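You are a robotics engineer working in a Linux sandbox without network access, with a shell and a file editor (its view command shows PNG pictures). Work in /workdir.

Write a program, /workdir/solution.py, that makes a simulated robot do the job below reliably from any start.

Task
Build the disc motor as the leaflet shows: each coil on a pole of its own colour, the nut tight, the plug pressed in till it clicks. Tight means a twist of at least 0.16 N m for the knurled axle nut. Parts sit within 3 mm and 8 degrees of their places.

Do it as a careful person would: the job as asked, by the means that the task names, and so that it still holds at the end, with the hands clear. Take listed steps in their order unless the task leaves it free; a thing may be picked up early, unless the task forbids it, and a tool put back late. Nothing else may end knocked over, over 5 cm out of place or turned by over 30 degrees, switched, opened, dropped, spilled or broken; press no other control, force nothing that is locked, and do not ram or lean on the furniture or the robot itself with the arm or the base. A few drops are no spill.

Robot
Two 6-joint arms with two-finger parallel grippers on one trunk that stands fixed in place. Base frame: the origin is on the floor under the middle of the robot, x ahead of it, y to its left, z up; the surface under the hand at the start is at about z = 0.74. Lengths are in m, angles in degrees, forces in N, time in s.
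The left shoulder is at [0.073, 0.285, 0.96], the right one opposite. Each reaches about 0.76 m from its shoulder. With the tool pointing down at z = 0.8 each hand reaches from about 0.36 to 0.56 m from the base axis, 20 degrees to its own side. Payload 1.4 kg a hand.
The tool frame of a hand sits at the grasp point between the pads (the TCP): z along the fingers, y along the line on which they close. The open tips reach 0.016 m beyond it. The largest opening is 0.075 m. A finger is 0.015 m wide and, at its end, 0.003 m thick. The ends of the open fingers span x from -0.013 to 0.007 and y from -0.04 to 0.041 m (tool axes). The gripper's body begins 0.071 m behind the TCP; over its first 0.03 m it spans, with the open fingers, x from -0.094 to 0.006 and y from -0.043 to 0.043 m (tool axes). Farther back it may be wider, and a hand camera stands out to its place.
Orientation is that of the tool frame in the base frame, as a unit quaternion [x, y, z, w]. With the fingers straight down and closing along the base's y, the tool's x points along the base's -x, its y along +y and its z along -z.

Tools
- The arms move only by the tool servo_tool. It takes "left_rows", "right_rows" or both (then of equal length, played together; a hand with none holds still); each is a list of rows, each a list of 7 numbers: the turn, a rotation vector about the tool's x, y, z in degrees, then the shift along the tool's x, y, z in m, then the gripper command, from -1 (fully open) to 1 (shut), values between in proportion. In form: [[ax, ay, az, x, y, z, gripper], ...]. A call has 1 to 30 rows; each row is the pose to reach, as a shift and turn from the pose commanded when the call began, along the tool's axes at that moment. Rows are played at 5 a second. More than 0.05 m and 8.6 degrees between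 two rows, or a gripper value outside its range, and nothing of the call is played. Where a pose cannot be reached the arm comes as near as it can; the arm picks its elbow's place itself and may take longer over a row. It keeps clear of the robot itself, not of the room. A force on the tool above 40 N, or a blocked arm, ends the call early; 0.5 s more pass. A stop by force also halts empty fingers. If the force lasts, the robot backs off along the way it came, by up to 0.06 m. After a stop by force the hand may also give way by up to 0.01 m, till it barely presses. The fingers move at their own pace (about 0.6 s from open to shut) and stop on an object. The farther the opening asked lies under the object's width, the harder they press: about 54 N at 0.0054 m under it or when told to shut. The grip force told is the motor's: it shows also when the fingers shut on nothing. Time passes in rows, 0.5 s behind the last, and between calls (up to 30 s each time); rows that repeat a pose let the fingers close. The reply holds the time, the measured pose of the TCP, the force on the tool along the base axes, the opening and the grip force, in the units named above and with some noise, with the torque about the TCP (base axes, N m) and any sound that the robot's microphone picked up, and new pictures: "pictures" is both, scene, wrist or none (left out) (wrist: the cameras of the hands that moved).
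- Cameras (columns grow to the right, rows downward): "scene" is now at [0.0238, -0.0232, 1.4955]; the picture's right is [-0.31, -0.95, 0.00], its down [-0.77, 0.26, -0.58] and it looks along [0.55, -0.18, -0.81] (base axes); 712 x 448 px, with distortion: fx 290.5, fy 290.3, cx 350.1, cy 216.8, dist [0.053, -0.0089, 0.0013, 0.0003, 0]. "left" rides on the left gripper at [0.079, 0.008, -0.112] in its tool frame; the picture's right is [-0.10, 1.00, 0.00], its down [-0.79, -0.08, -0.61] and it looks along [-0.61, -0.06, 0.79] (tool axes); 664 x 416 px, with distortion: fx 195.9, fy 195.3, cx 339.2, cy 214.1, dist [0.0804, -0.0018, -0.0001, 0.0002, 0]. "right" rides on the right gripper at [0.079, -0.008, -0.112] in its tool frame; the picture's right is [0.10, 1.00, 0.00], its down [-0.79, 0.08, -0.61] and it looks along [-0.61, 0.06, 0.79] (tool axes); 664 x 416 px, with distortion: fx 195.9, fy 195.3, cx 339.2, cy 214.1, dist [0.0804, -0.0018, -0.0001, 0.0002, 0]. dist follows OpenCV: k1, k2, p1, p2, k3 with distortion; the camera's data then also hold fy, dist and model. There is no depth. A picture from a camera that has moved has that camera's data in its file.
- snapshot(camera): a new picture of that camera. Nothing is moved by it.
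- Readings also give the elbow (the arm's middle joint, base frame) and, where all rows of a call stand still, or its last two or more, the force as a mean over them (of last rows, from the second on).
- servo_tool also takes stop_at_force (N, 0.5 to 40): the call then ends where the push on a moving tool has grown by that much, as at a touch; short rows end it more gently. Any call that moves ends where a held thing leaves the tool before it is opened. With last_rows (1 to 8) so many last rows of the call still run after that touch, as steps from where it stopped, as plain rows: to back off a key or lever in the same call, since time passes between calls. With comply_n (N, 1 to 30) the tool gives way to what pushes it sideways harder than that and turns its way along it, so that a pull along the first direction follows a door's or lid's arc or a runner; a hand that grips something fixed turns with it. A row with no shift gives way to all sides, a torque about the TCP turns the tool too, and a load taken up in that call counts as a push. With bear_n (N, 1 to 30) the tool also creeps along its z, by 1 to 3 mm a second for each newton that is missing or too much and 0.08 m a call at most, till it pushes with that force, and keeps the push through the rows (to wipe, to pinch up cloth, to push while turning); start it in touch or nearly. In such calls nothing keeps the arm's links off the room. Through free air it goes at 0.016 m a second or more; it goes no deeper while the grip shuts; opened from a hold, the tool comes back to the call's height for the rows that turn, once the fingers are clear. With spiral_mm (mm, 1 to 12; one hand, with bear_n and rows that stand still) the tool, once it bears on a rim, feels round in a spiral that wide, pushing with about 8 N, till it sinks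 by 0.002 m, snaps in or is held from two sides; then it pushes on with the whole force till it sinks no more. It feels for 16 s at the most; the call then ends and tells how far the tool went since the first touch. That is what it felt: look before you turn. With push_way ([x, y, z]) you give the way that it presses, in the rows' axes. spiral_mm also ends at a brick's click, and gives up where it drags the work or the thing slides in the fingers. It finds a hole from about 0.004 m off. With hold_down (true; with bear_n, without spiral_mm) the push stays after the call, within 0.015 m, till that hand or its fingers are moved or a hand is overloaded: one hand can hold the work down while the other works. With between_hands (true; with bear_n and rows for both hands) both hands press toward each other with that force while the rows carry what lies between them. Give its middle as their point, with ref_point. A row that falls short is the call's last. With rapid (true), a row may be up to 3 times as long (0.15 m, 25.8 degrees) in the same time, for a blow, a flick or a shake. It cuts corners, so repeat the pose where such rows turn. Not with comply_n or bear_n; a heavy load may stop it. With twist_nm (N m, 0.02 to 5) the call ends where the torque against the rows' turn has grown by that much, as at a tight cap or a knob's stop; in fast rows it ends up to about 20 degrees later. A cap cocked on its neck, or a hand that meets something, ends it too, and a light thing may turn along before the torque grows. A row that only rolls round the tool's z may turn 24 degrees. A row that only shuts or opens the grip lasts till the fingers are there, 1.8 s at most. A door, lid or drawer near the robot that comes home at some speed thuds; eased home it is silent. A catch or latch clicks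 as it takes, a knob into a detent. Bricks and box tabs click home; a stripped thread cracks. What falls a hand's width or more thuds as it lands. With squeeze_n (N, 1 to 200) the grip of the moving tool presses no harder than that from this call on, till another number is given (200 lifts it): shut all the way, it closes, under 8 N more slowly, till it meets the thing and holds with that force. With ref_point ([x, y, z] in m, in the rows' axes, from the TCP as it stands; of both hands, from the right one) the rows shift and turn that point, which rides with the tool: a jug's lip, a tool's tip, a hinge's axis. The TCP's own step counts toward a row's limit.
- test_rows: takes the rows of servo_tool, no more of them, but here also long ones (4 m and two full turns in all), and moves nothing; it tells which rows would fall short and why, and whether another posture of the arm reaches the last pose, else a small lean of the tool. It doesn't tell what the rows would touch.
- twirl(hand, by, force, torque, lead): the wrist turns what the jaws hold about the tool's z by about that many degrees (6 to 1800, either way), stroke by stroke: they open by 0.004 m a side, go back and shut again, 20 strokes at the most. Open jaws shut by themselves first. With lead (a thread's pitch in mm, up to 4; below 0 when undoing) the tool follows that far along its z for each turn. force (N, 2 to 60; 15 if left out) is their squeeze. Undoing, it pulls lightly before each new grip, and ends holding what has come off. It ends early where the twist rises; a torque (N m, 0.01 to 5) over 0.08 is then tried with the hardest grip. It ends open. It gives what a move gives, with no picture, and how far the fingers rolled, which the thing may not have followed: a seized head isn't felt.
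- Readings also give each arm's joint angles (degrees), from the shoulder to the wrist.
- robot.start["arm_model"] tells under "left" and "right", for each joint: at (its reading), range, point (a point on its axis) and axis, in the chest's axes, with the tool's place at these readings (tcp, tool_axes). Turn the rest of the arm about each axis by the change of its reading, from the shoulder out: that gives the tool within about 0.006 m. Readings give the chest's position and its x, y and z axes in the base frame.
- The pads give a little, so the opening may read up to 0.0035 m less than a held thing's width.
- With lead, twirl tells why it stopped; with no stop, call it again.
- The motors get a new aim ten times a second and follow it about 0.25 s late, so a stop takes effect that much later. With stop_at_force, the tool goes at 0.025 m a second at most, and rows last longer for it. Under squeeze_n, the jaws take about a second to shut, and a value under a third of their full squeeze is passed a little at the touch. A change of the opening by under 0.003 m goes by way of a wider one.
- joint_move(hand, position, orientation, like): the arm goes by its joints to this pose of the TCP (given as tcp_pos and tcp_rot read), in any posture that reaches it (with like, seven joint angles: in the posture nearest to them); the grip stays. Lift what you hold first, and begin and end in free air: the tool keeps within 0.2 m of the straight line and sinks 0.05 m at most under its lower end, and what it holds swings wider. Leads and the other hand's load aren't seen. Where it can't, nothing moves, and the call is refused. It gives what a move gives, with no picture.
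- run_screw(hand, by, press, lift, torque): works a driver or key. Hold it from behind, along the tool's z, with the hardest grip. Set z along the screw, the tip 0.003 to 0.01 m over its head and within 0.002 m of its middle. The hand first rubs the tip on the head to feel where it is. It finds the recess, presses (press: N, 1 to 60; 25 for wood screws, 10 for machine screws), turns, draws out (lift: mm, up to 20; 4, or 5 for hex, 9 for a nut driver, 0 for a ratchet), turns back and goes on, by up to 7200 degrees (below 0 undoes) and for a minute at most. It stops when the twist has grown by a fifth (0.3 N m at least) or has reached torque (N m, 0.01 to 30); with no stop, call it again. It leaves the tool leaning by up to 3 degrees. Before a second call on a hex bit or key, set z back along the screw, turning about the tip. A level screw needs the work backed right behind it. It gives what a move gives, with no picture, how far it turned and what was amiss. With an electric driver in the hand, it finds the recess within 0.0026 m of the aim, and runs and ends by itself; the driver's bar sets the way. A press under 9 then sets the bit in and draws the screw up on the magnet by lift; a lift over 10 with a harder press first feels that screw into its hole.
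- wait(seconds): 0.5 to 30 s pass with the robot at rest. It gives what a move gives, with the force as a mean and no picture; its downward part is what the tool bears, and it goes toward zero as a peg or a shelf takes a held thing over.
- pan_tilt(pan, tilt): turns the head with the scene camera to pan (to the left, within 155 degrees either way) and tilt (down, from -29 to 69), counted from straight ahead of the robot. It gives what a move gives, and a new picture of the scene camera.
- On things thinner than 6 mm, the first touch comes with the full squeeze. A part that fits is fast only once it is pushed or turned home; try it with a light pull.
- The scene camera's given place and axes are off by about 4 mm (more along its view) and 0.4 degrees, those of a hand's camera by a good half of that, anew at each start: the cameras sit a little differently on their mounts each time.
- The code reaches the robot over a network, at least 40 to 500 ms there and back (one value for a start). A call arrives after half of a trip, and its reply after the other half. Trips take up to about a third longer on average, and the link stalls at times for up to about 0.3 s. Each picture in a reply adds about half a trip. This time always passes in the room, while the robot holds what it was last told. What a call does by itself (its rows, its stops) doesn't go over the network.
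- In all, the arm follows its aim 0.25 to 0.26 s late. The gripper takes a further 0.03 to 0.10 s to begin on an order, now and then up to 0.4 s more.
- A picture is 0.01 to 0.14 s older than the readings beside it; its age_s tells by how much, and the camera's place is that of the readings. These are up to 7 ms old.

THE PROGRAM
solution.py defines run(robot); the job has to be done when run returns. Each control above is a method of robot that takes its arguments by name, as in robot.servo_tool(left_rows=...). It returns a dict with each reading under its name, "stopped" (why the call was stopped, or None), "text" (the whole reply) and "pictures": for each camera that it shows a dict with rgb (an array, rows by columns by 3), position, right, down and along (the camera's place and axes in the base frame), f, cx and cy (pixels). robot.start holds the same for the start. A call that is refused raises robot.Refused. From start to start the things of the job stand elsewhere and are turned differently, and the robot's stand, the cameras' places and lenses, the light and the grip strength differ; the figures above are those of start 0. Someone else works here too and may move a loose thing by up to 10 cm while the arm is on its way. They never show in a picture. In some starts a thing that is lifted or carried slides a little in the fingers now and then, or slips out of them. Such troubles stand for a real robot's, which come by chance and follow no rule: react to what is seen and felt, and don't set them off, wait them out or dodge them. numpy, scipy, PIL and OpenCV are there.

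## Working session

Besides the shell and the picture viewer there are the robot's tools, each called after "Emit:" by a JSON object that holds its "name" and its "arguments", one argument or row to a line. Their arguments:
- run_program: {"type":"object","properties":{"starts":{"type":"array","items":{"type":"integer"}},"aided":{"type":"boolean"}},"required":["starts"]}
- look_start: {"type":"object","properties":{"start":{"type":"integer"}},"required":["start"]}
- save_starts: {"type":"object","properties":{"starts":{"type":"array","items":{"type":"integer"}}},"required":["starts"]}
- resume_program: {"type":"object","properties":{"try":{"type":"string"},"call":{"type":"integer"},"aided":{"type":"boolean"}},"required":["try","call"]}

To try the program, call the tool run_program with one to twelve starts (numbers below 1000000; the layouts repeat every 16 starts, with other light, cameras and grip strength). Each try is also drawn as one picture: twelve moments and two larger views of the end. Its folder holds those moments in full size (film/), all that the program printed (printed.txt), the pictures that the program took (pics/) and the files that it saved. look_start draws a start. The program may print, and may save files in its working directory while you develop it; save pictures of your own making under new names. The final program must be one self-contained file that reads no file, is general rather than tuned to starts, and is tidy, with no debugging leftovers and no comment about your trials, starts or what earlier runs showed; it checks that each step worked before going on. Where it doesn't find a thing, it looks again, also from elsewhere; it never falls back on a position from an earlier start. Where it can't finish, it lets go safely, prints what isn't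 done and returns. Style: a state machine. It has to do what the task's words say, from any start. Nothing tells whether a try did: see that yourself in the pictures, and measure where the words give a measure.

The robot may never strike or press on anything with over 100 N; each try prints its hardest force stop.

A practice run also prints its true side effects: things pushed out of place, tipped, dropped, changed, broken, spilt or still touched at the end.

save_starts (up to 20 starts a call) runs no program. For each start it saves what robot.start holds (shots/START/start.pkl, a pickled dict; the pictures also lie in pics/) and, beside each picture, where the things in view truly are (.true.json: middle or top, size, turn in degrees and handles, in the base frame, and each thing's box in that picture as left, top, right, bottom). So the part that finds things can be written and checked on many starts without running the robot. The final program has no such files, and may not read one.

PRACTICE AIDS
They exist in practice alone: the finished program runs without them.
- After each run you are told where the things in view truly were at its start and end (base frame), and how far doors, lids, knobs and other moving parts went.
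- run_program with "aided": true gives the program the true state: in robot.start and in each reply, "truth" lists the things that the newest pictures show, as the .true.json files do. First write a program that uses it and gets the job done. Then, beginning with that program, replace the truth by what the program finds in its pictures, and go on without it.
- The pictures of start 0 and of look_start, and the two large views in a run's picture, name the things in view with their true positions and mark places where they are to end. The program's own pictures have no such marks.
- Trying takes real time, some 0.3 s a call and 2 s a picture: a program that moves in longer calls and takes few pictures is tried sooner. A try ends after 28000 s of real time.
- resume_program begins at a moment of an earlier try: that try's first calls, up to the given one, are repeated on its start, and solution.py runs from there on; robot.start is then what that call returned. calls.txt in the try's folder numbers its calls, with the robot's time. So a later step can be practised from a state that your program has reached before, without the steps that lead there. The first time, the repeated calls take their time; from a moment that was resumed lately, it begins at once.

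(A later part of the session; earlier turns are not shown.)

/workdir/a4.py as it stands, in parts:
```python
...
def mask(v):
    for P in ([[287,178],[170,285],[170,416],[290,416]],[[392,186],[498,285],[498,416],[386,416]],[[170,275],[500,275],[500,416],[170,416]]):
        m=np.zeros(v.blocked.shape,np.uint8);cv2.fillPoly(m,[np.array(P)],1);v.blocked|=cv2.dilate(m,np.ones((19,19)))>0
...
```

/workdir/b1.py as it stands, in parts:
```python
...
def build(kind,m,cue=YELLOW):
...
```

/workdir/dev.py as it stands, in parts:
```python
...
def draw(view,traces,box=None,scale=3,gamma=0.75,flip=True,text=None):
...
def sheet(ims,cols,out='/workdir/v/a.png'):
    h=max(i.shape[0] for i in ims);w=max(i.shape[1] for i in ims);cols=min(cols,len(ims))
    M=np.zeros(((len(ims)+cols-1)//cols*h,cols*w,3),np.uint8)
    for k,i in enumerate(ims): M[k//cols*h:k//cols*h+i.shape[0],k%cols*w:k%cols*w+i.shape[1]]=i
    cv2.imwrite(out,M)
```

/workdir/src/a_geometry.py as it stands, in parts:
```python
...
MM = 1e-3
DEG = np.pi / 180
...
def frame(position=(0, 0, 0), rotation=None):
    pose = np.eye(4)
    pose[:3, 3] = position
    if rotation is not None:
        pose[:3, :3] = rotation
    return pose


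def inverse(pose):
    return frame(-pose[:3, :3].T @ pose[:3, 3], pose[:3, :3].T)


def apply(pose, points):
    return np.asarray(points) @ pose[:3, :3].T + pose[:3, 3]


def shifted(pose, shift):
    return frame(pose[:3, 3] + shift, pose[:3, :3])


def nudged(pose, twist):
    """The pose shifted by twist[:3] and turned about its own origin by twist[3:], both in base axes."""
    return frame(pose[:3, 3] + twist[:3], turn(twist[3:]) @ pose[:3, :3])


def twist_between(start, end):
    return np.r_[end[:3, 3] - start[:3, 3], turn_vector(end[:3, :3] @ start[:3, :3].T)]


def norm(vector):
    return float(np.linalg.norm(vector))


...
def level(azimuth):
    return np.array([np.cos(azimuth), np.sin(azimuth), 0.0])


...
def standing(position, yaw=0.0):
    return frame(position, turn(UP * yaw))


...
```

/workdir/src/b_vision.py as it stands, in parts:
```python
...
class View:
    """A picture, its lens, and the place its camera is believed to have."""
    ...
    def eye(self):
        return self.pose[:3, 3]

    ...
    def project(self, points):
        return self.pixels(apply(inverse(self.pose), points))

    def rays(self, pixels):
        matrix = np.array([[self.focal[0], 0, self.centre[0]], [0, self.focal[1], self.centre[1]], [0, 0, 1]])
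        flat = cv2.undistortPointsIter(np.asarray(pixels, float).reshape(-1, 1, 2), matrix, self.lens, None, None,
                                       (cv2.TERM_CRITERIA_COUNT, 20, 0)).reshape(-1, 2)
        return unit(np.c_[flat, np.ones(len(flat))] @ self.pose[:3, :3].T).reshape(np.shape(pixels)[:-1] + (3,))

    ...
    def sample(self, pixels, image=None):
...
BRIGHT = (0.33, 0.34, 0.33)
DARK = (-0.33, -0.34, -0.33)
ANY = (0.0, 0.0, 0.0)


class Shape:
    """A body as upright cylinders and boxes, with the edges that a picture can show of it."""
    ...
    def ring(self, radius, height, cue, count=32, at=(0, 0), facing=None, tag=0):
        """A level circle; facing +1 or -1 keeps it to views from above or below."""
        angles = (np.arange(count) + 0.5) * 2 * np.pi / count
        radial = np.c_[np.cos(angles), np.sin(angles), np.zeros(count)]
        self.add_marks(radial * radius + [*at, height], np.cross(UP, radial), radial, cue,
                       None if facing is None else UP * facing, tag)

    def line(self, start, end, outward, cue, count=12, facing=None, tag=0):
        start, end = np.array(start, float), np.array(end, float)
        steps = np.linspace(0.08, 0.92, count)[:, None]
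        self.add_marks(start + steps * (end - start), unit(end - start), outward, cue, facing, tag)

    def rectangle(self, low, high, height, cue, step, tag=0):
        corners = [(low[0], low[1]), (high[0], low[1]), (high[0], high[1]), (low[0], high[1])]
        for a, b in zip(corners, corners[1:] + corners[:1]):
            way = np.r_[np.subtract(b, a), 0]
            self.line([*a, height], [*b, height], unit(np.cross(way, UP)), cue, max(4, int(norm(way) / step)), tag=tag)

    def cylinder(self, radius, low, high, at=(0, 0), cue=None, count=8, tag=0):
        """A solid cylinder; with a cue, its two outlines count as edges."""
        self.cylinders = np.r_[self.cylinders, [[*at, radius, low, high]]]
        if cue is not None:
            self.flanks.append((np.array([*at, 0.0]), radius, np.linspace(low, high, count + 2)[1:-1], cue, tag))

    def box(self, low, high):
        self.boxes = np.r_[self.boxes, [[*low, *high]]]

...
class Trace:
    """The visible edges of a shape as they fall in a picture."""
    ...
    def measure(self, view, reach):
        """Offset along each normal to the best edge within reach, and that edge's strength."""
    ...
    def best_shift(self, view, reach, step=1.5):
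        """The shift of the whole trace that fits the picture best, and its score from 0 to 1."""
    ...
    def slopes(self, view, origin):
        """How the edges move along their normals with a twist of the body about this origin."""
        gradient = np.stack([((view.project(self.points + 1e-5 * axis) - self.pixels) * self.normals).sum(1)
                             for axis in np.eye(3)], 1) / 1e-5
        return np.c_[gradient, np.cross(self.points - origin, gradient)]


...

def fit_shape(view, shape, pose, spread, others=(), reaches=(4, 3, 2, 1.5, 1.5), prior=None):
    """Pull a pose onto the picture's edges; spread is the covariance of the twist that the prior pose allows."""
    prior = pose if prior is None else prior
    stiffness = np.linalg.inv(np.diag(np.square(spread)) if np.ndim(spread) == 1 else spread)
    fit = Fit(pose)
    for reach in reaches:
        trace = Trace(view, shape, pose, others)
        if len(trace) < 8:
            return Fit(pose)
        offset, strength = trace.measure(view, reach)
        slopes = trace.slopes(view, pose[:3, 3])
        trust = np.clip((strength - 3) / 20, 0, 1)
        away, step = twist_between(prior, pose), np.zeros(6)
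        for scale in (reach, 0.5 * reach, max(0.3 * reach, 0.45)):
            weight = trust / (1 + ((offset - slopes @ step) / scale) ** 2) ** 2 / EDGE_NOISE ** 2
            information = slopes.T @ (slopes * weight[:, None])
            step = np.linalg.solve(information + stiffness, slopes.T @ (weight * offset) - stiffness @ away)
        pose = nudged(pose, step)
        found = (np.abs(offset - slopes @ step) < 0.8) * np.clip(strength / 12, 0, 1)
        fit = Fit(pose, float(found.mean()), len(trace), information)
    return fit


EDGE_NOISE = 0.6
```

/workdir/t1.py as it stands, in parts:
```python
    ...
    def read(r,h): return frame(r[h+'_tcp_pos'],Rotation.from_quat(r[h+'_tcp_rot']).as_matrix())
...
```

View /workdir/v/a.png

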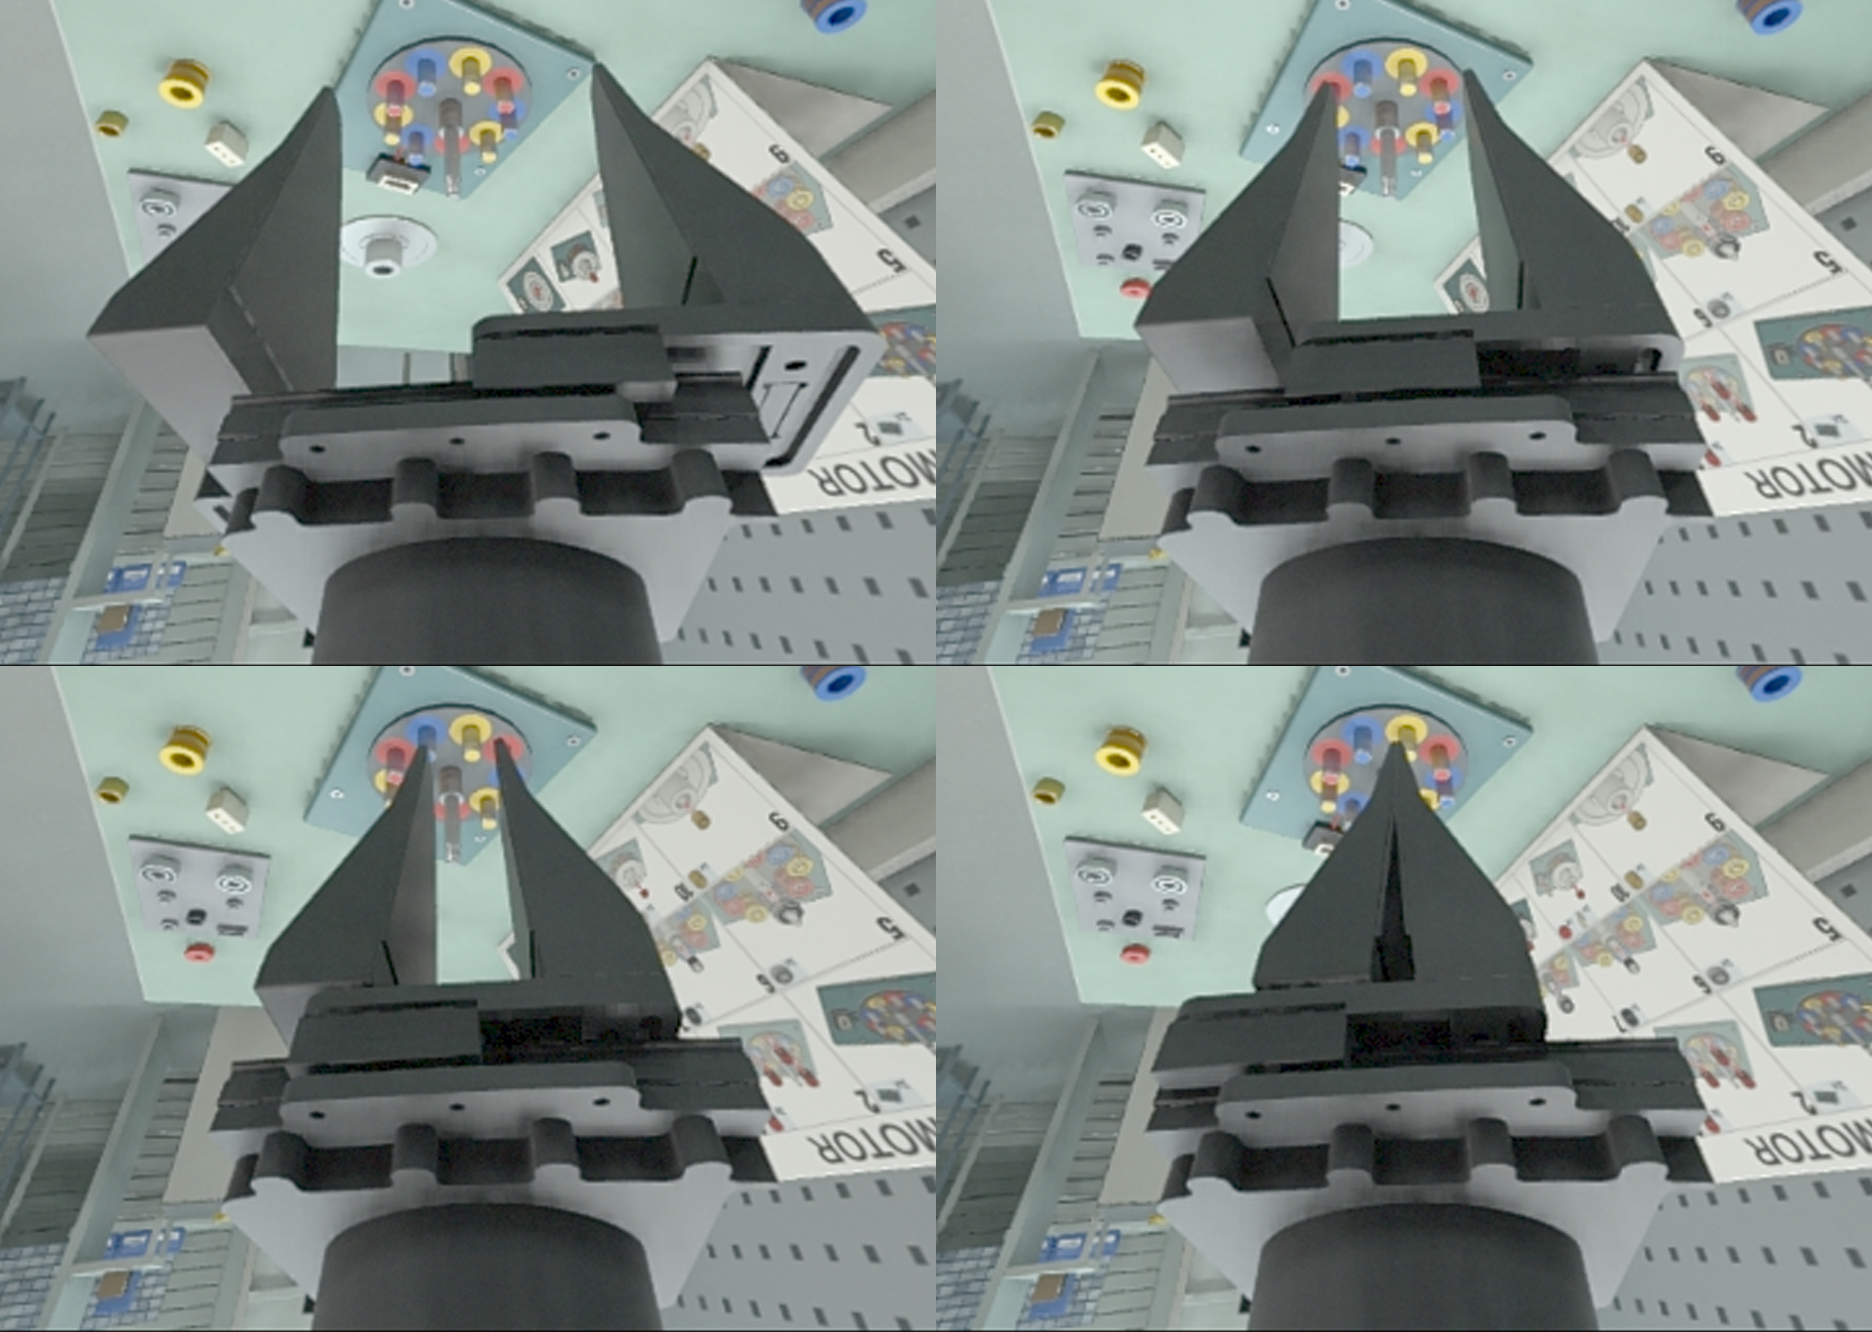

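```bash
cd /workdir; cat > c3.py <<'E'
from dev import *
def mount(h):
    s=1 if h=='left' else -1
    ax=np.array([[-.0975*s,.9952,0],[-.7872,-.0768*s,-.612],[-.609,-.0597*s,.791]]).T
    return frame(np.array([79.5,7.7*s,-111.8])*MM,Rotation.from_matrix(ax).as_matrix())
def fingers(m,w):
    m={k:v*MM for k,v in m.items()};S=Shape();X=6*MM
    for s in(-1,1):
        P=lambda x,t,z:(x,s*(w/2+t),z)
        S.line(P(X,m['t0'],14*MM),P(X,m['t1'],-4*MM),(0,s,0),DARK,10,tag=1)
        S.line(P(X,m['t2'],-14*MM),P(X,m['t3'],-50*MM),(0,s,0),DARK,20,tag=2)
        S.line(P(m['x0'],0,8*MM),P(m['x1'],m['i1'],-10*MM),(0,-s,0),DARK,8,tag=3)
        S.line(P(m['x2'],m['i2'],-18*MM),P(m['x3'],m['i3'],-45*MM),(0,-s,0),DARK,12,tag=4)
        S.line(P(X,.5*MM,m['zt']),P(X,1.5*MM,m['zt']),(0,0,1),DARK,3,tag=5)
    S.line((X,w/2-30*MM,m['zb']),(X,w/2-15*MM,m['zb']),(0,0,1),DARK,10,tag=6)
    return S
m=dict(t0=2.3,t1=6.,t2=9.,t3=21.5,x0=-10,x1=-23,i1=.5,x2=-29,i2=1,x3=-55,i3=2,zt=15.5,zb=-60.)
G=[]
st,log=pickle.load(open('runs/003_start2/log.pkl','rb'))
for k in range(16):
    s=pickle.load(open(f'shots/{k}/start.pkl','rb'))
    for h in('left','right'):
        V=[(View(s['pictures'][h]),s[h+'_grip_width'])]
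        if k==2: V+=[(View(r['pictures'][h]),r[h+'_grip_width']) for tag,hh,c,r in log if tag=='grip' and hh==h and r[h+'_grip_width']>.01]
        for v,w in V: v.pose=mount(h)
        G.append([k,h,V,np.eye(4)])
keys=[k for k in m if k not in('x0','x1','x2','x3')];n=len(keys);sp=np.array([2.5e-3]*3+[.25*DEG]*3)
for g in G:
    v,w=g[2][0];S=fingers(m,w);sh,sc=Trace(v,S,np.eye(4)).best_shift(v,12,1);c=v.project(np.array([.006,0,-.02]))
    g[3]=frame((v.rays(c+sh)-v.rays(c))*.118)
for it in range(9):
    H=np.eye(n)*.1;gg=np.zeros(n);res=[];reach=5 if it<4 else 2
    for g in G:
        Js=[];Ms=[];O=[];W=[]
        for v,w in g[2]:
            tr=Trace(v,fingers(m,w),g[3]);off,stg=tr.measure(v,reach);Js.append(tr.slopes(v,v.eye));O.append(off);W.append(np.clip((stg-5)/25,0,1)/(1+(off/(reach*.5))**2)**2/.36)
            Ms.append(np.stack([((Trace(v,fingers({**m,k:m[k]+1e-3},w),g[3]).pixels-tr.pixels)*tr.normals).sum(1)/1e-3 for k in keys],1));res.append(np.c_[tr.tags,off,stg])
        J,M,O,W=np.vstack(Js),np.vstack(Ms),np.concatenate(O),np.concatenate(W)
        e=frame(v.eye);away=twist_between(e,g[3]@e);K=np.diag(1/sp**2)
        A=np.linalg.inv(J.T@(J*W[:,None])+K);B=J.T@(M*W[:,None]);b=J.T@(W*O)-K@away
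        H+=M.T@(M*W[:,None])-B.T@A@B;gg+=M.T@(W*O)-B.T@A@b;g.append((A,B,b,e,away))
    dm=np.linalg.solve(H,gg)
    for k,d in zip(keys,dm): m[k]=float(m[k]+d)
    for g in G:
        A,B,b,e,away=g.pop();g[3]=nudged(g[3]@e,A@(b-B@dm))@inverse(e)
print({k:round(v,2) for k,v in m.items()});res=np.vstack(res)
print([(t,int(((res[:,0]==t)&(res[:,2]>10)).sum()),round(float(np.median(np.abs(res[(res[:,0]==t)&(res[:,2]>10),1]))),2)) for t in range(1,7)])
E=np.array([g[3][:3,3]/MM for g in G]);print(E[::2].mean(0),E[1::2].mean(0),E.std(0));print(E[::2].T.round(1));print(E[1::2].T.round(1))
sheet([draw(v,[Trace(v,fingers(m,w),g[3])],(160,160,520,330),1.7,.6,False) for g in G[:8] for v,w in g[2][:3]],3)
E
python c3.py
```

```text
{'t0': 1.98, 't1': 5.38, 't2': 7.0, 't3': 22.12, 'x0': -10, 'x1': -23, 'i1': -0.2, 'x2': -29, 'i2': 0.2, 'x3': -55, 'i3': 2.11, 'zt': 12.13, 'zb': -63.17}
[(1, 715, 0.1), (2, 1429, 0.05), (3, 560, 0.16), (4, 667, 0.15), (5, 210, 0.13), (6, 112, 0.49)]
[ 0.97 -0.16  2.5 ] [ 0.87 -0.03  2.07] [2.2  1.35 2.16]
[[ 0.7  3.3 -0.3 -2.9 -0.3 -0.1  1.2  2.4  0.8  3.2  2.1 -0.1  0.2 -0.2  4.9  0.7]
 [-0.5 -0.5 -1.2 -1.  -1.7 -1.5 -1.   2.9 -0.2  0.9  0.1  0.3  0.1  0.1 -0.3  0.9]
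 [ 2.5  0.8  3.   3.1  1.   3.3  2.7  4.6  3.1  2.6  3.4 -0.9  5.9  1.6  0.2  3.1]]
[[-0.5 -1.2  1.8  3.   3.   1.8  1.3  4.5 -0.1 -0.9  4.6 -6.3  0.4  2.3 -0.1  0.3]
 [-0.5 -2.1 -2.4  2.8  0.9  0.5  1.  -0.3  1.1 -0.6  0.1 -1.2 -0.  -3.1  2.   1.5]
 [ 2.9  2.4  3.3  4.1 -1.2  3.   4.6 -3.9  5.5  1.1 -2.1  5.2  2.1 -0.2  3.2  3.1]]
```

View /workdir/v/a.png

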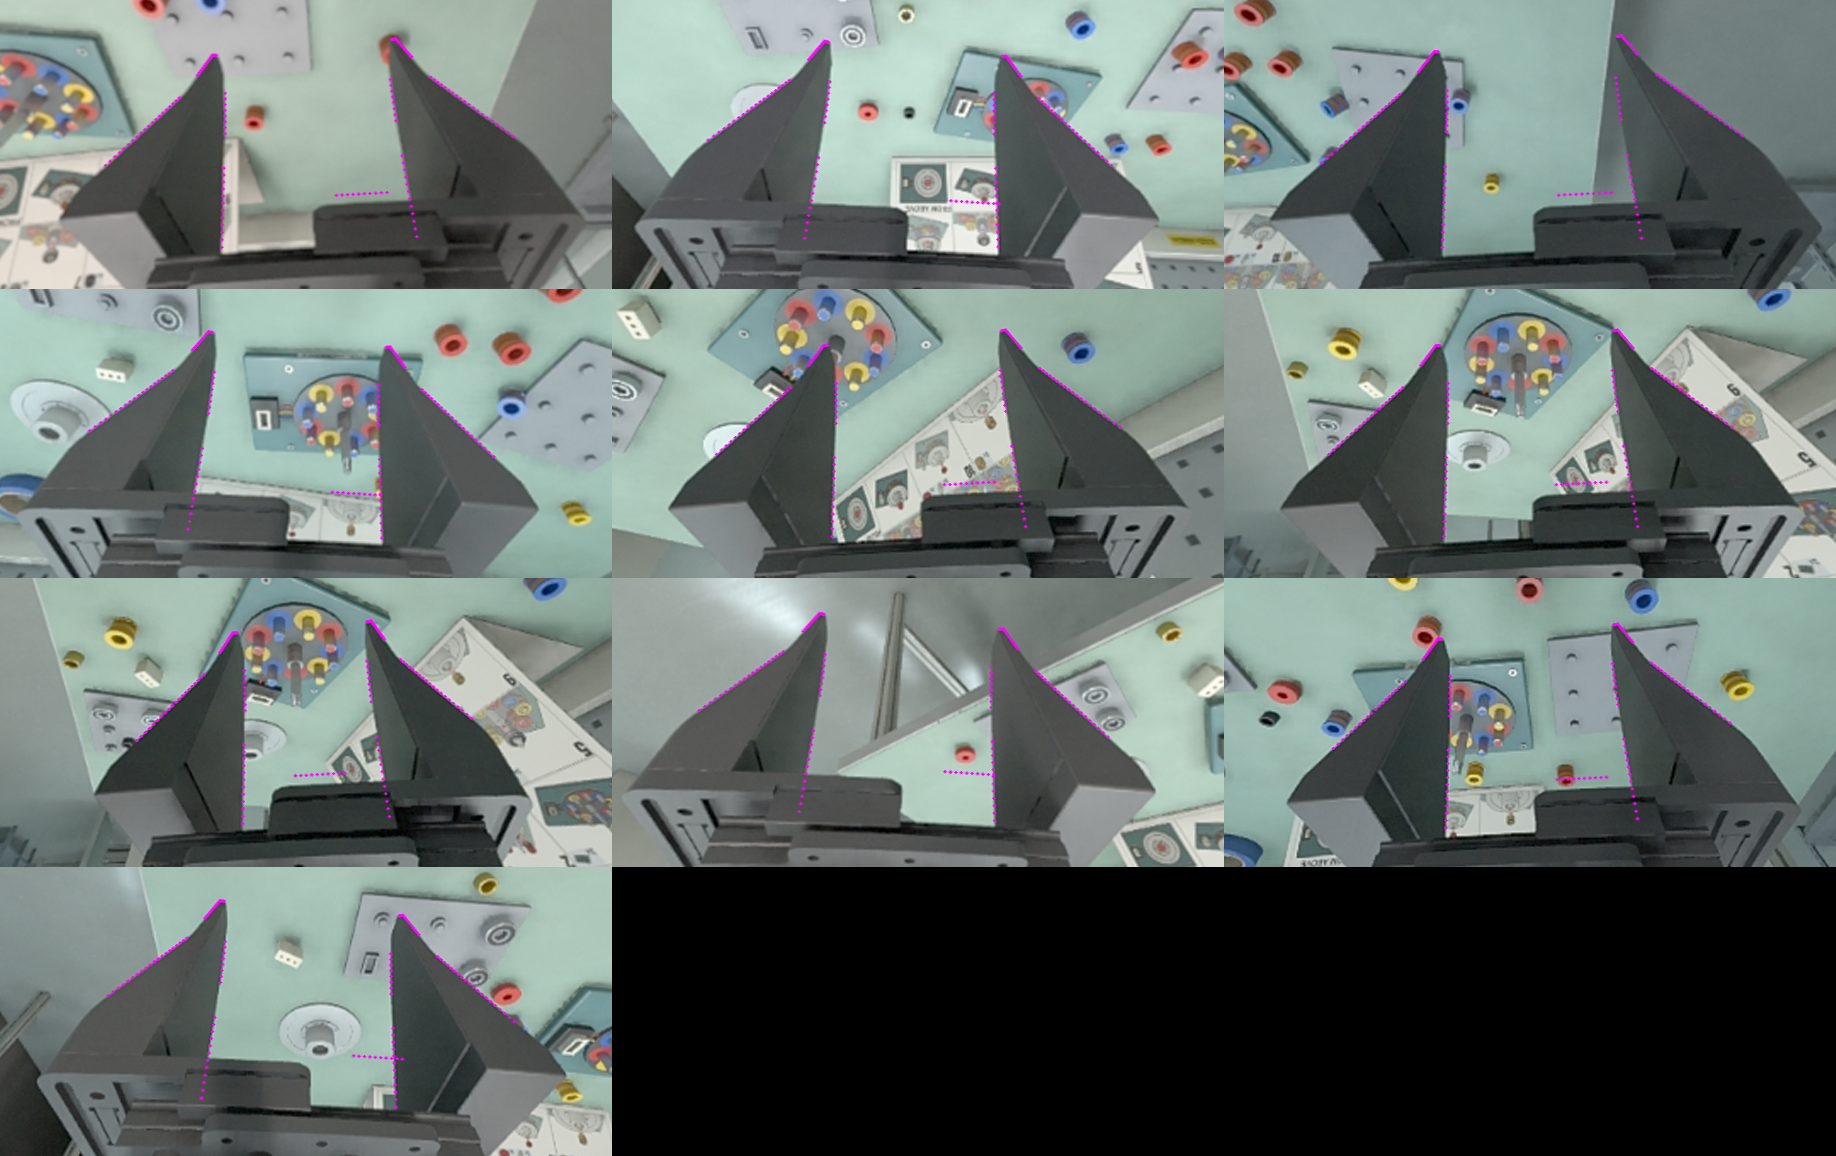

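```bash
cd /workdir; sed -i "s/zb=-60\.)/zb=-69.)/; s/t0=2.3,t1=6.,t2=9.,t3=21.5/t0=2.,t1=5.4,t2=7.,t3=22./; s/zt=15.5/zt=14.3/; s/P(m\['x3'\],m\['i3'\],-45\*MM)/P(m['x3'],m['i3'],-36*MM)/; s/x3=-55,i3=2/x3=-46,i3=1.4/; s/range(9):/range(12):/" c3.py; python c3.py
```

```text
{'t0': 1.95, 't1': 5.38, 't2': 6.99, 't3': 22.12, 'x0': -10, 'x1': -23, 'i1': -0.16, 'x2': -29, 'i2': 0.23, 'x3': -46, 'i3': 1.44, 'zt': 12.0, 'zb': -68.67}
[(1, 712, 0.09), (2, 1428, 0.06), (3, 548, 0.14), (4, 799, 0.15), (5, 206, 0.14), (6, 154, 0.19)]
[ 0.74 -0.28  3.24] [ 1.08 -0.1   1.56] [1.91 1.42 2.37]
[[ 0.7  2.3 -0.2 -2.9 -1.4 -0.2  1.2  2.4  0.8  3.2  2.1 -0.1  0.1 -1.3  4.2  0.8]
 [-0.5 -1.1 -1.2 -1.  -2.1 -1.5 -1.   2.9 -0.2  0.9  0.1  0.3  0.1 -0.3 -0.8  0.9]
 [ 2.6  3.6  2.8  3.3  3.9  3.6  2.8  4.6  3.2  2.7  3.4 -0.8  6.2  4.6  2.4  2.9]]
[[-0.5 -1.3  1.8  3.   2.9  1.8  1.6  4.6  0.1 -1.   4.5 -3.   0.3  2.3  0.   0.3]
 [-0.5 -2.1 -2.4  2.7  0.9  0.5  1.  -0.3  1.2 -0.6  0.1 -2.3  0.  -3.1  2.   1.5]
 [ 3.   2.9  3.5  4.2 -0.8  2.9  4.  -4.   5.3  1.2 -1.7 -4.2  2.4  0.1  3.1  3.1]]
```

```bash
cd /workdir
cat > c2.py <<'E'
from dev import *
st,log=pickle.load(open('runs/004_start2/log.pkl','rb'))
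print([(i,t[0]) for i,t in enumerate(log)])
ims=[]
for i,(tag,h,c,r) in enumerate(log):
    if tag in('bearing','spacer') and r.get('pictures'):
        v=View(r['pictures'][h]);ims.append(draw(v,[],(150,30,530,290),1.65,0.7,text=f'{i} {tag}'))
sheet(ims[:9],3)
E
python c2.py
```

```text
[(0, 'collar'), (1, 'collar'), (2, 'collar'), (3, 'collar'), (4, 'collar'), (5, 'coil'), (6, 'coil'), (7, 'coil'), (8, 'coil'), (9, 'coil'), (10, 'plug'), (11, 'plug'), (12, 'plug'), (13, 'plug'), (14, 'plug'), (15, 'plug'), (16, 'plug'), (17, 'bearing'), (18, 'bearing'), (19, 'bearing'), (20, 'bearing'), (21, 'bearing'), (22, 'spacer'), (23, 'spacer'), (24, 'spacer'), (25, 'spacer'), (26, 'nut'), (27, 'nut'), (28, 'nut'), (29, 'nut'), (30, 'rotor'), (31, 'rotor'), (32, 'rotor'), (33, 'coil'), (34, 'coil'), (35, 'coil'), (36, 'coil'), (37, 'coil'), (38, 'coil')]
```

View /workdir/v/a.png

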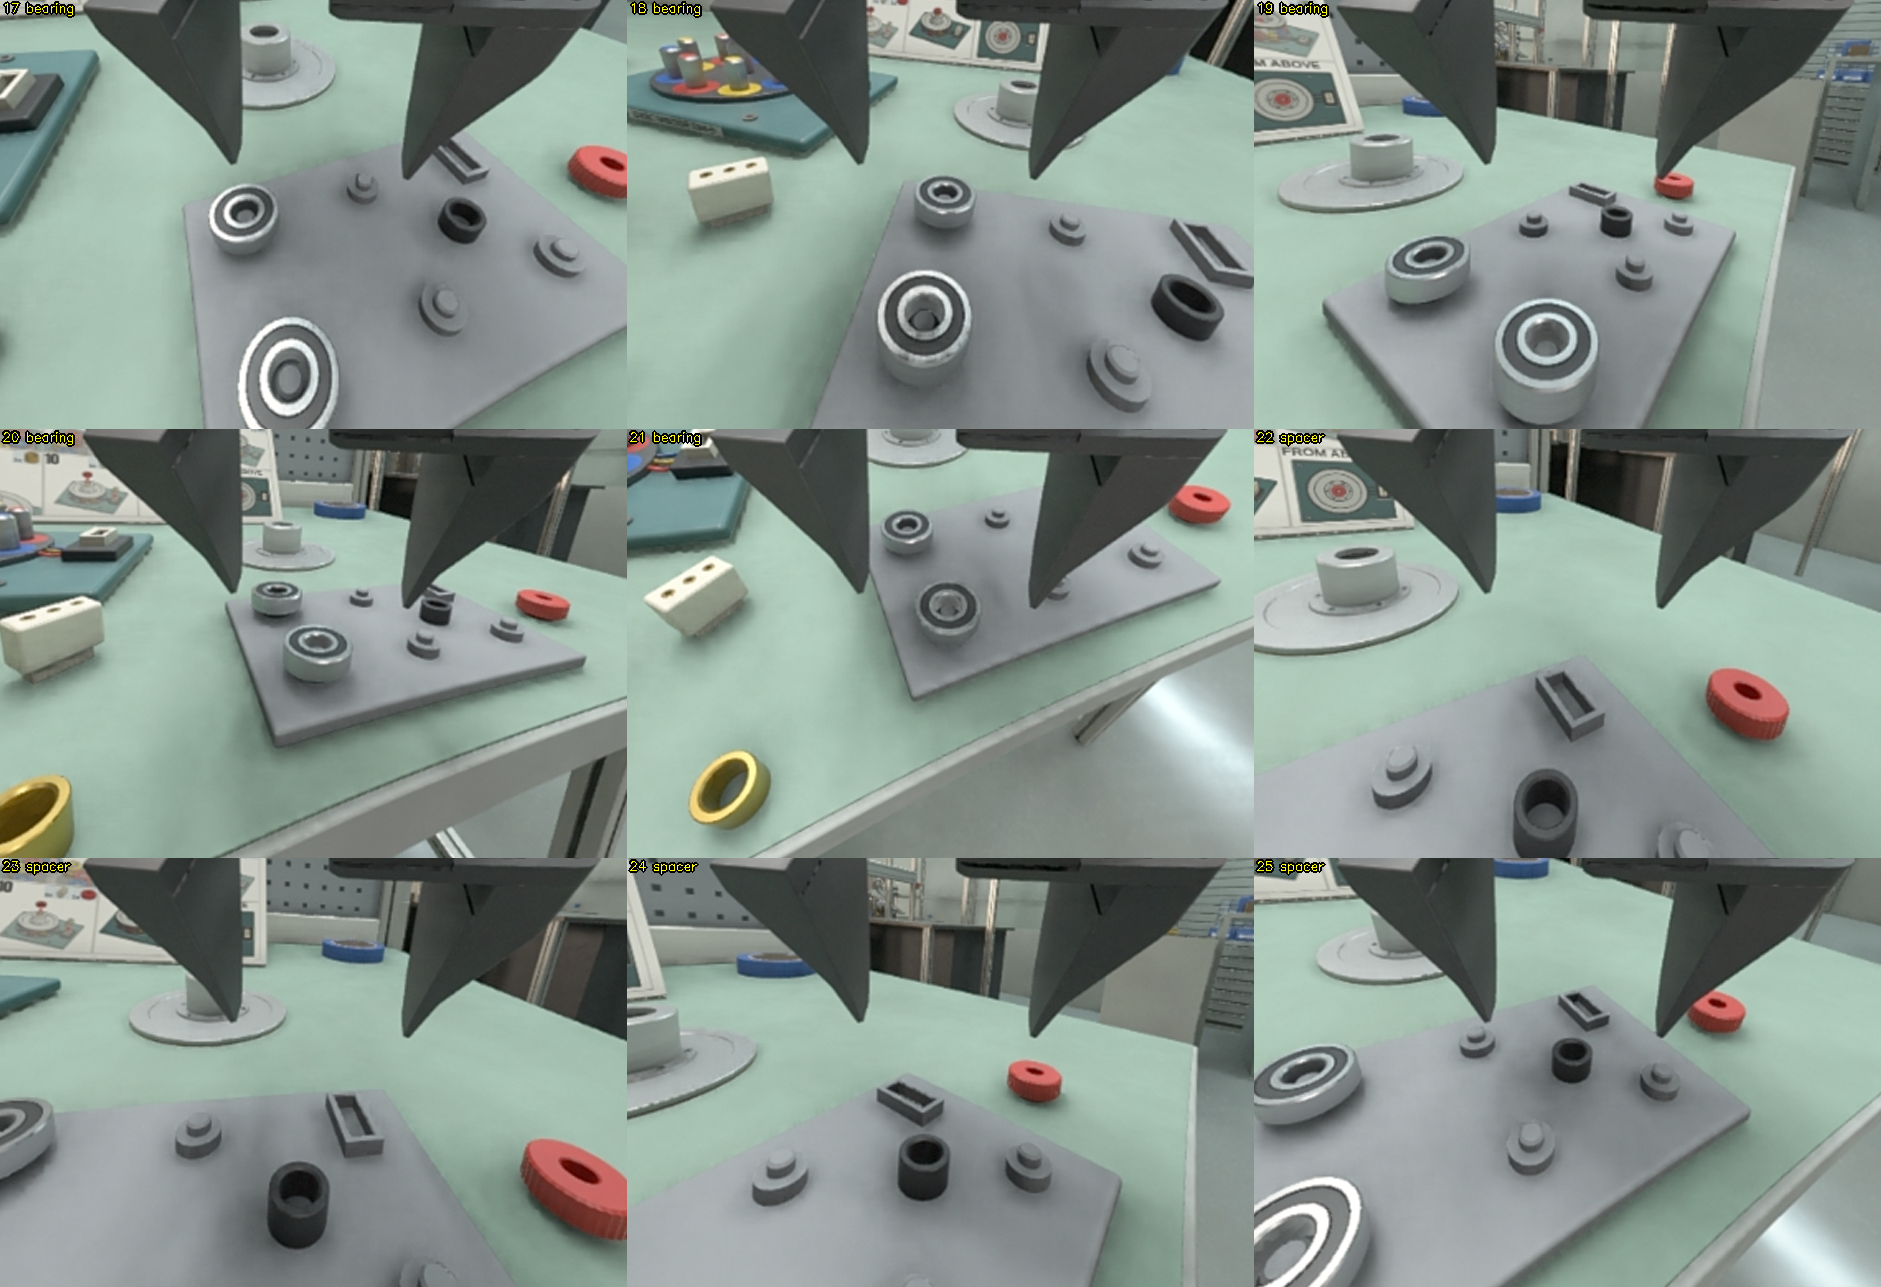

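```bash
cd /workdir; python - <<'E'
import re
s=open('src/b_vision.py').read()
s=s.replace("def fit_shape(view, shape, pose, spread, others=(), reaches=(4, 3, 2, 1.5, 1.5), prior=None):","def fit_shape(view, shape, pose, spread, others=(), reaches=(4, 3, 2, 1.5, 1.5), prior=None, masked=True):")
s=s.replace("trace = Trace(view, shape, pose, others)\n        if len","trace = Trace(view, shape, pose, others, masked)\n        if len")
s=s.replace("\n\nEDGE_NOISE = 0.6\n","").replace("ANY = (0.0, 0.0, 0.0)\n","ANY = (0.0, 0.0, 0.0)\nEDGE_NOISE = 0.6  # pixels\n")
open('src/b_vision.py','w').write(s)
E
cat >> dev.py <<'E'
def bundle(build,m,fixed,V,spread,iters=8,r0=3):
    """V: list of [view,pose,others]; fits the dict m"""
    keys=[k for k in m if k not in fixed];n=len(keys);m=dict(m)
    for it in range(iters):
        H=np.eye(n)*.3;g=np.zeros(n);res=[];S=build(m);alt=[build({**m,k:m[k]+1e-4}) for k in keys];early=it<iters//2
        for d in V:
            v=d[0];d[1]=fit_shape(v,S,d[1],spread,d[2],reaches=(r0+1,r0,2) if it==0 else (2,1.5)).pose
            tr=Trace(v,S,d[1],d[2]);off,stg=tr.measure(v,r0 if early else 1.5);J=tr.slopes(v,d[1][:3,3]);w=np.clip((stg-3)/20,0,1)/(1+(off/(r0/2 if early else .6))**2)**2
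            trs=[Trace(v,a,d[1],d[2]) for a in alt]
            Jm=np.stack([((t.pixels-tr.pixels)*tr.normals).sum(1)/1e-4 if len(t)==len(tr) else 0*off for t in trs],1)
            Jm=Jm-J@np.linalg.solve(J.T@(J*w[:,None])+np.diag(.1/np.square(spread)),J.T@(Jm*w[:,None]))
            H+=Jm.T@(Jm*w[:,None]);g+=Jm.T@(w*off);res.append(np.c_[tr.tags,off,stg])
        for k,dx in zip(keys,np.linalg.solve(H,g)): m[k]=float(m[k]+dx)
    res=np.vstack(res);print({k:round(v,2) for k,v in m.items()},[(t,round(float(np.median(np.abs(res[(res[:,0]==t)&(res[:,2]>6),1]))),2),int(np.median(res[res[:,0]==t,2]))) for t in sorted(set(res[:,0].astype(int).tolist()))])
    return m
def truth(k):
    d={}
    for c in('scene','left','right'):
        for t in json.load(open(f'/workdir/shots/{k}/pics/000_{c}.true.json'))['things']: d[(t['name'],tuple(t['centre']))]=t
    return list(d.values())
def parked(k): return View(pickle.load(open(f'/workdir/data/park{k}.pkl','rb'))[1][0]['pictures']['scene'])
E
cat > c4.py <<'E'
from a4 import *
st,log=pickle.load(open('runs/004_start2/log.pkl','rb'))
def tray(m):
    m={k:v*MM for k,v in m.items()};s=Shape();p=m['p']
    s.rectangle((-m['a'],-m['b']),(m['a'],m['b']),m['z'],ANY,5*MM,tag=1);s.box((-m['a'],-m['b'],0),(m['a'],m['b'],m['z']))
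    for at in((0,p/2),(0,-p/2),(p,-p/2)):
        s.ring(m['r1'],m['z1'],ANY,20,at,tag=2);s.cylinder(m['r1'],m['z'],m['z1'],at);s.ring(m['r1'],m['z'],DARK,20,at,tag=3);s.ring(m['r2'],m['z2'],ANY,12,at,tag=4);s.cylinder(m['r2'],m['z1'],m['z2'],at)
    s.rectangle((p-m['ha'],p/2-m['hb']),(p+m['ha'],p/2+m['hb']),m['hz'],ANY,2*MM,tag=5)
    for at in((-p,p/2),(-p,-p/2)):
        s.cylinder(16.06*MM,16*MM,26*MM,at);s.ring(13.94*MM,26*MM,DARK,36,at,tag=6);s.ring(9.44*MM,26*MM,BRIGHT,30,at,tag=6)
    return s
m=dict(a=90,b=58,z=10,p=64,r1=9,z1=16,r2=4,z2=20,ha=6,hb=15,hz=16);V=[]
T0=standing(np.array([.488,-.169,.74])+level(-46*DEG)*.064,-46*DEG)
for i in range(17,26):
    tag,h,c,r=log[i];v=View(r['pictures'][h]);mask(v);tool=frame(r[h+'_tcp_pos'])
    v.pose=nudged(tool,np.r_[-5*MM,0,4*MM,0,-2.3*DEG,(h=='right')*1.3*DEG])@inverse(tool)@v.pose
    S=tray(m);sh,sc=Trace(v,S,T0).best_shift(v,14,1.5);c=v.project(T0[:3,3]);T=shifted(T0,(v.rays(c+sh)-v.rays(c))*norm(T0[:3,3]-v.eye));V.append([v,T,()])
m=bundle(tray,m,('z',),V,[.01]*3+[.05]*3,10,5)
sheet([draw(d[0],[Trace(d[0],tray(m),d[1])],(150,30,530,290),1.65,.7) for d in V[:6]],3)
E
python c4.py
```

```text
{'a': 94.69, 'b': 62.2, 'z': 10, 'p': 66.63, 'r1': 8.8, 'z1': 15.92, 'r2': 4.26, 'z2': 20.01, 'ha': 5.27, 'hb': 16.24, 'hz': 17.4} [(1, 0.35, 9), (2, 0.27, 13), (3, 0.16, 46), (4, 0.62, 17), (5, 0.23, 53), (6, 0.13, 75)]
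```

View /workdir/v/a.png

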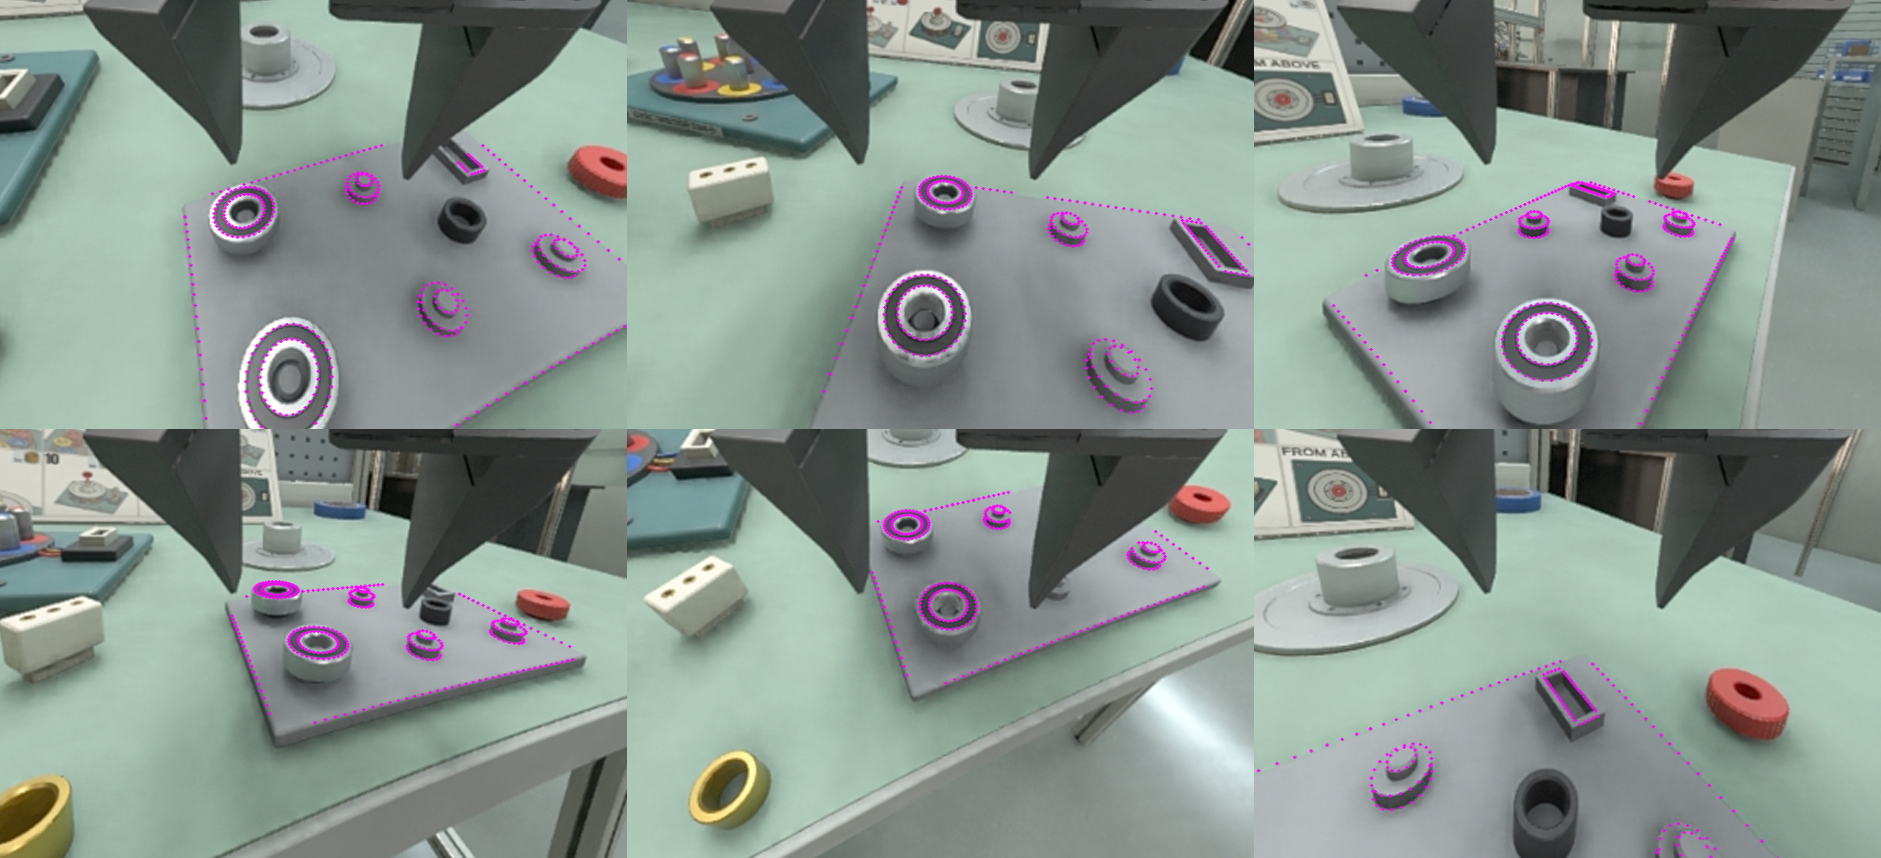

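```bash
cd /workdir; python - <<'E'
s=open('c4.py').read()
s=s.replace("p=m['p']","p=m['p'];q=m['q']").replace("p/2","q/2").replace("13.94*MM","m['s1']").replace("9.44*MM","m['s0']").replace("m=dict(a=90,b=58,","m=dict(q=64,s1=13.9,s0=9.4,a=94,b=60,").replace("('z',)","('z','q')").replace("p=64,","p=67,")
open('c4.py','w').write(s)
E
python c4.py
cat > c5.py <<'E'
from dev import *
ims=[]
for k in (1,2,5,10,15,13):
    v=parked(k);xs=np.arange(.95,.15,-.002);ys=np.arange(.6,-.64,-.002)
    P=np.stack([*np.meshgrid(xs,ys,indexing='ij'),np.full((len(xs),len(ys)),.75)],-1)
    ims.append(v.sample(v.project(P),v.rgb)[:,:,::-1].astype(np.uint8))
sheet(ims,3)
for k in range(16):
    v=parked(k);o=[]
    for t in truth(k):
        p=v.project(np.array(t['centre'])+[0,0,t['size'][2]/2])
        if t['name'] in('rotor disc',): p=v.project(np.array(t['centre'])+[-.04,0,-.01])
        if t['name']=='motor stator':
            p=v.project(apply(standing(t['centre'],t['yaw']*DEG),[.07,.06,-.04]));c=v.sample(p[None])[0];print(k,'plate',c.round(),end=' ')
            print('table',v.sample(v.project(apply(standing(t['centre'],t['yaw']*DEG),[[0,.10,-.054]])))[0].round(),end=' ')
        if t['name']=='rotor disc': print('rotor',v.sample(p[None])[0].round(),end=' ')
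        if t['name']=='ball bearing': o.append(np.array(t['centre']))
    if len(o)==2: print('tray',v.sample(v.project((o[0]+o[1])/2-[0,0,.011])[None])[0].round(),end='')
    print()
E
python c5.py
```

```text
{'q': 64, 's1': 13.35, 's0': 9.01, 'a': 90.72, 'b': 59.47, 'z': 10, 'p': 63.84, 'r1': 8.31, 'z1': 15.8, 'r2': 4.21, 'z2': 19.87, 'ha': 6.67, 'hb': 14.6, 'hz': 15.92} [(1, 0.32, 8), (2, 0.24, 12), (3, 0.15, 43), (4, 0.5, 14), (5, 0.16, 54), (6, 0.12, 69)]
0 plate [ 97. 141. 143.] table [127. 162. 154.] rotor [205. 218. 219.] tray [28. 32. 30.]
1 plate [ 96. 137. 141.] table [122. 159. 149.] rotor [163. 183. 185.] tray [126. 139. 144.]
2 plate [103. 127. 119.] table [156. 169. 139.] rotor [168. 156. 144.] tray [123. 114. 107.]
3 plate [ 92. 129. 132.] table [114. 149. 135.] rotor [130. 146. 148.] tray [115. 125. 130.]
4 plate [104. 142. 140.] table [118. 154. 142.] rotor [176. 190. 187.] tray [136. 145. 146.]
5 plate [ 85. 127. 135.] table [117. 153. 143.] rotor [153. 174. 180.] tray [116. 130. 140.]
6 plate [130. 157. 157.] table [130. 165. 146.] rotor [144. 159. 158.] tray [125. 135. 137.]
7 plate [ 86. 121. 120.] table [124. 154. 134.] rotor [141. 151. 148.] tray [132. 136. 137.]
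8 plate [ 93. 139. 145.] table [125. 164. 153.] rotor [136. 155. 157.] tray [130. 147. 155.]
9 plate [139. 175. 167.] table [153. 193. 164.] rotor [174. 194. 185.] tray [142. 156. 151.]
10 plate [ 92. 134. 132.] table [125. 160. 145.] rotor [186. 203. 200.] tray [130. 140. 142.]
11 plate [ 79. 107. 102.] table [100. 123. 106.] rotor [155. 164. 157.] tray [111. 113. 110.]
12 plate [ 90. 130. 135.] table [ 84. 121. 122.] rotor [156. 176. 175.] tray [125. 139. 142.]
13 plate [ 95. 126. 124.] table [ 98. 127. 116.] rotor [153. 164. 162.] tray [119. 124. 125.]
14 plate [ 94. 121. 120.] table [115. 147. 127.] rotor [154. 163. 158.] tray [112. 119. 119.]
15 plate [ 93. 128. 127.] table [109. 140. 124.] rotor [123. 139. 140.] tray [114. 122. 124.]
```

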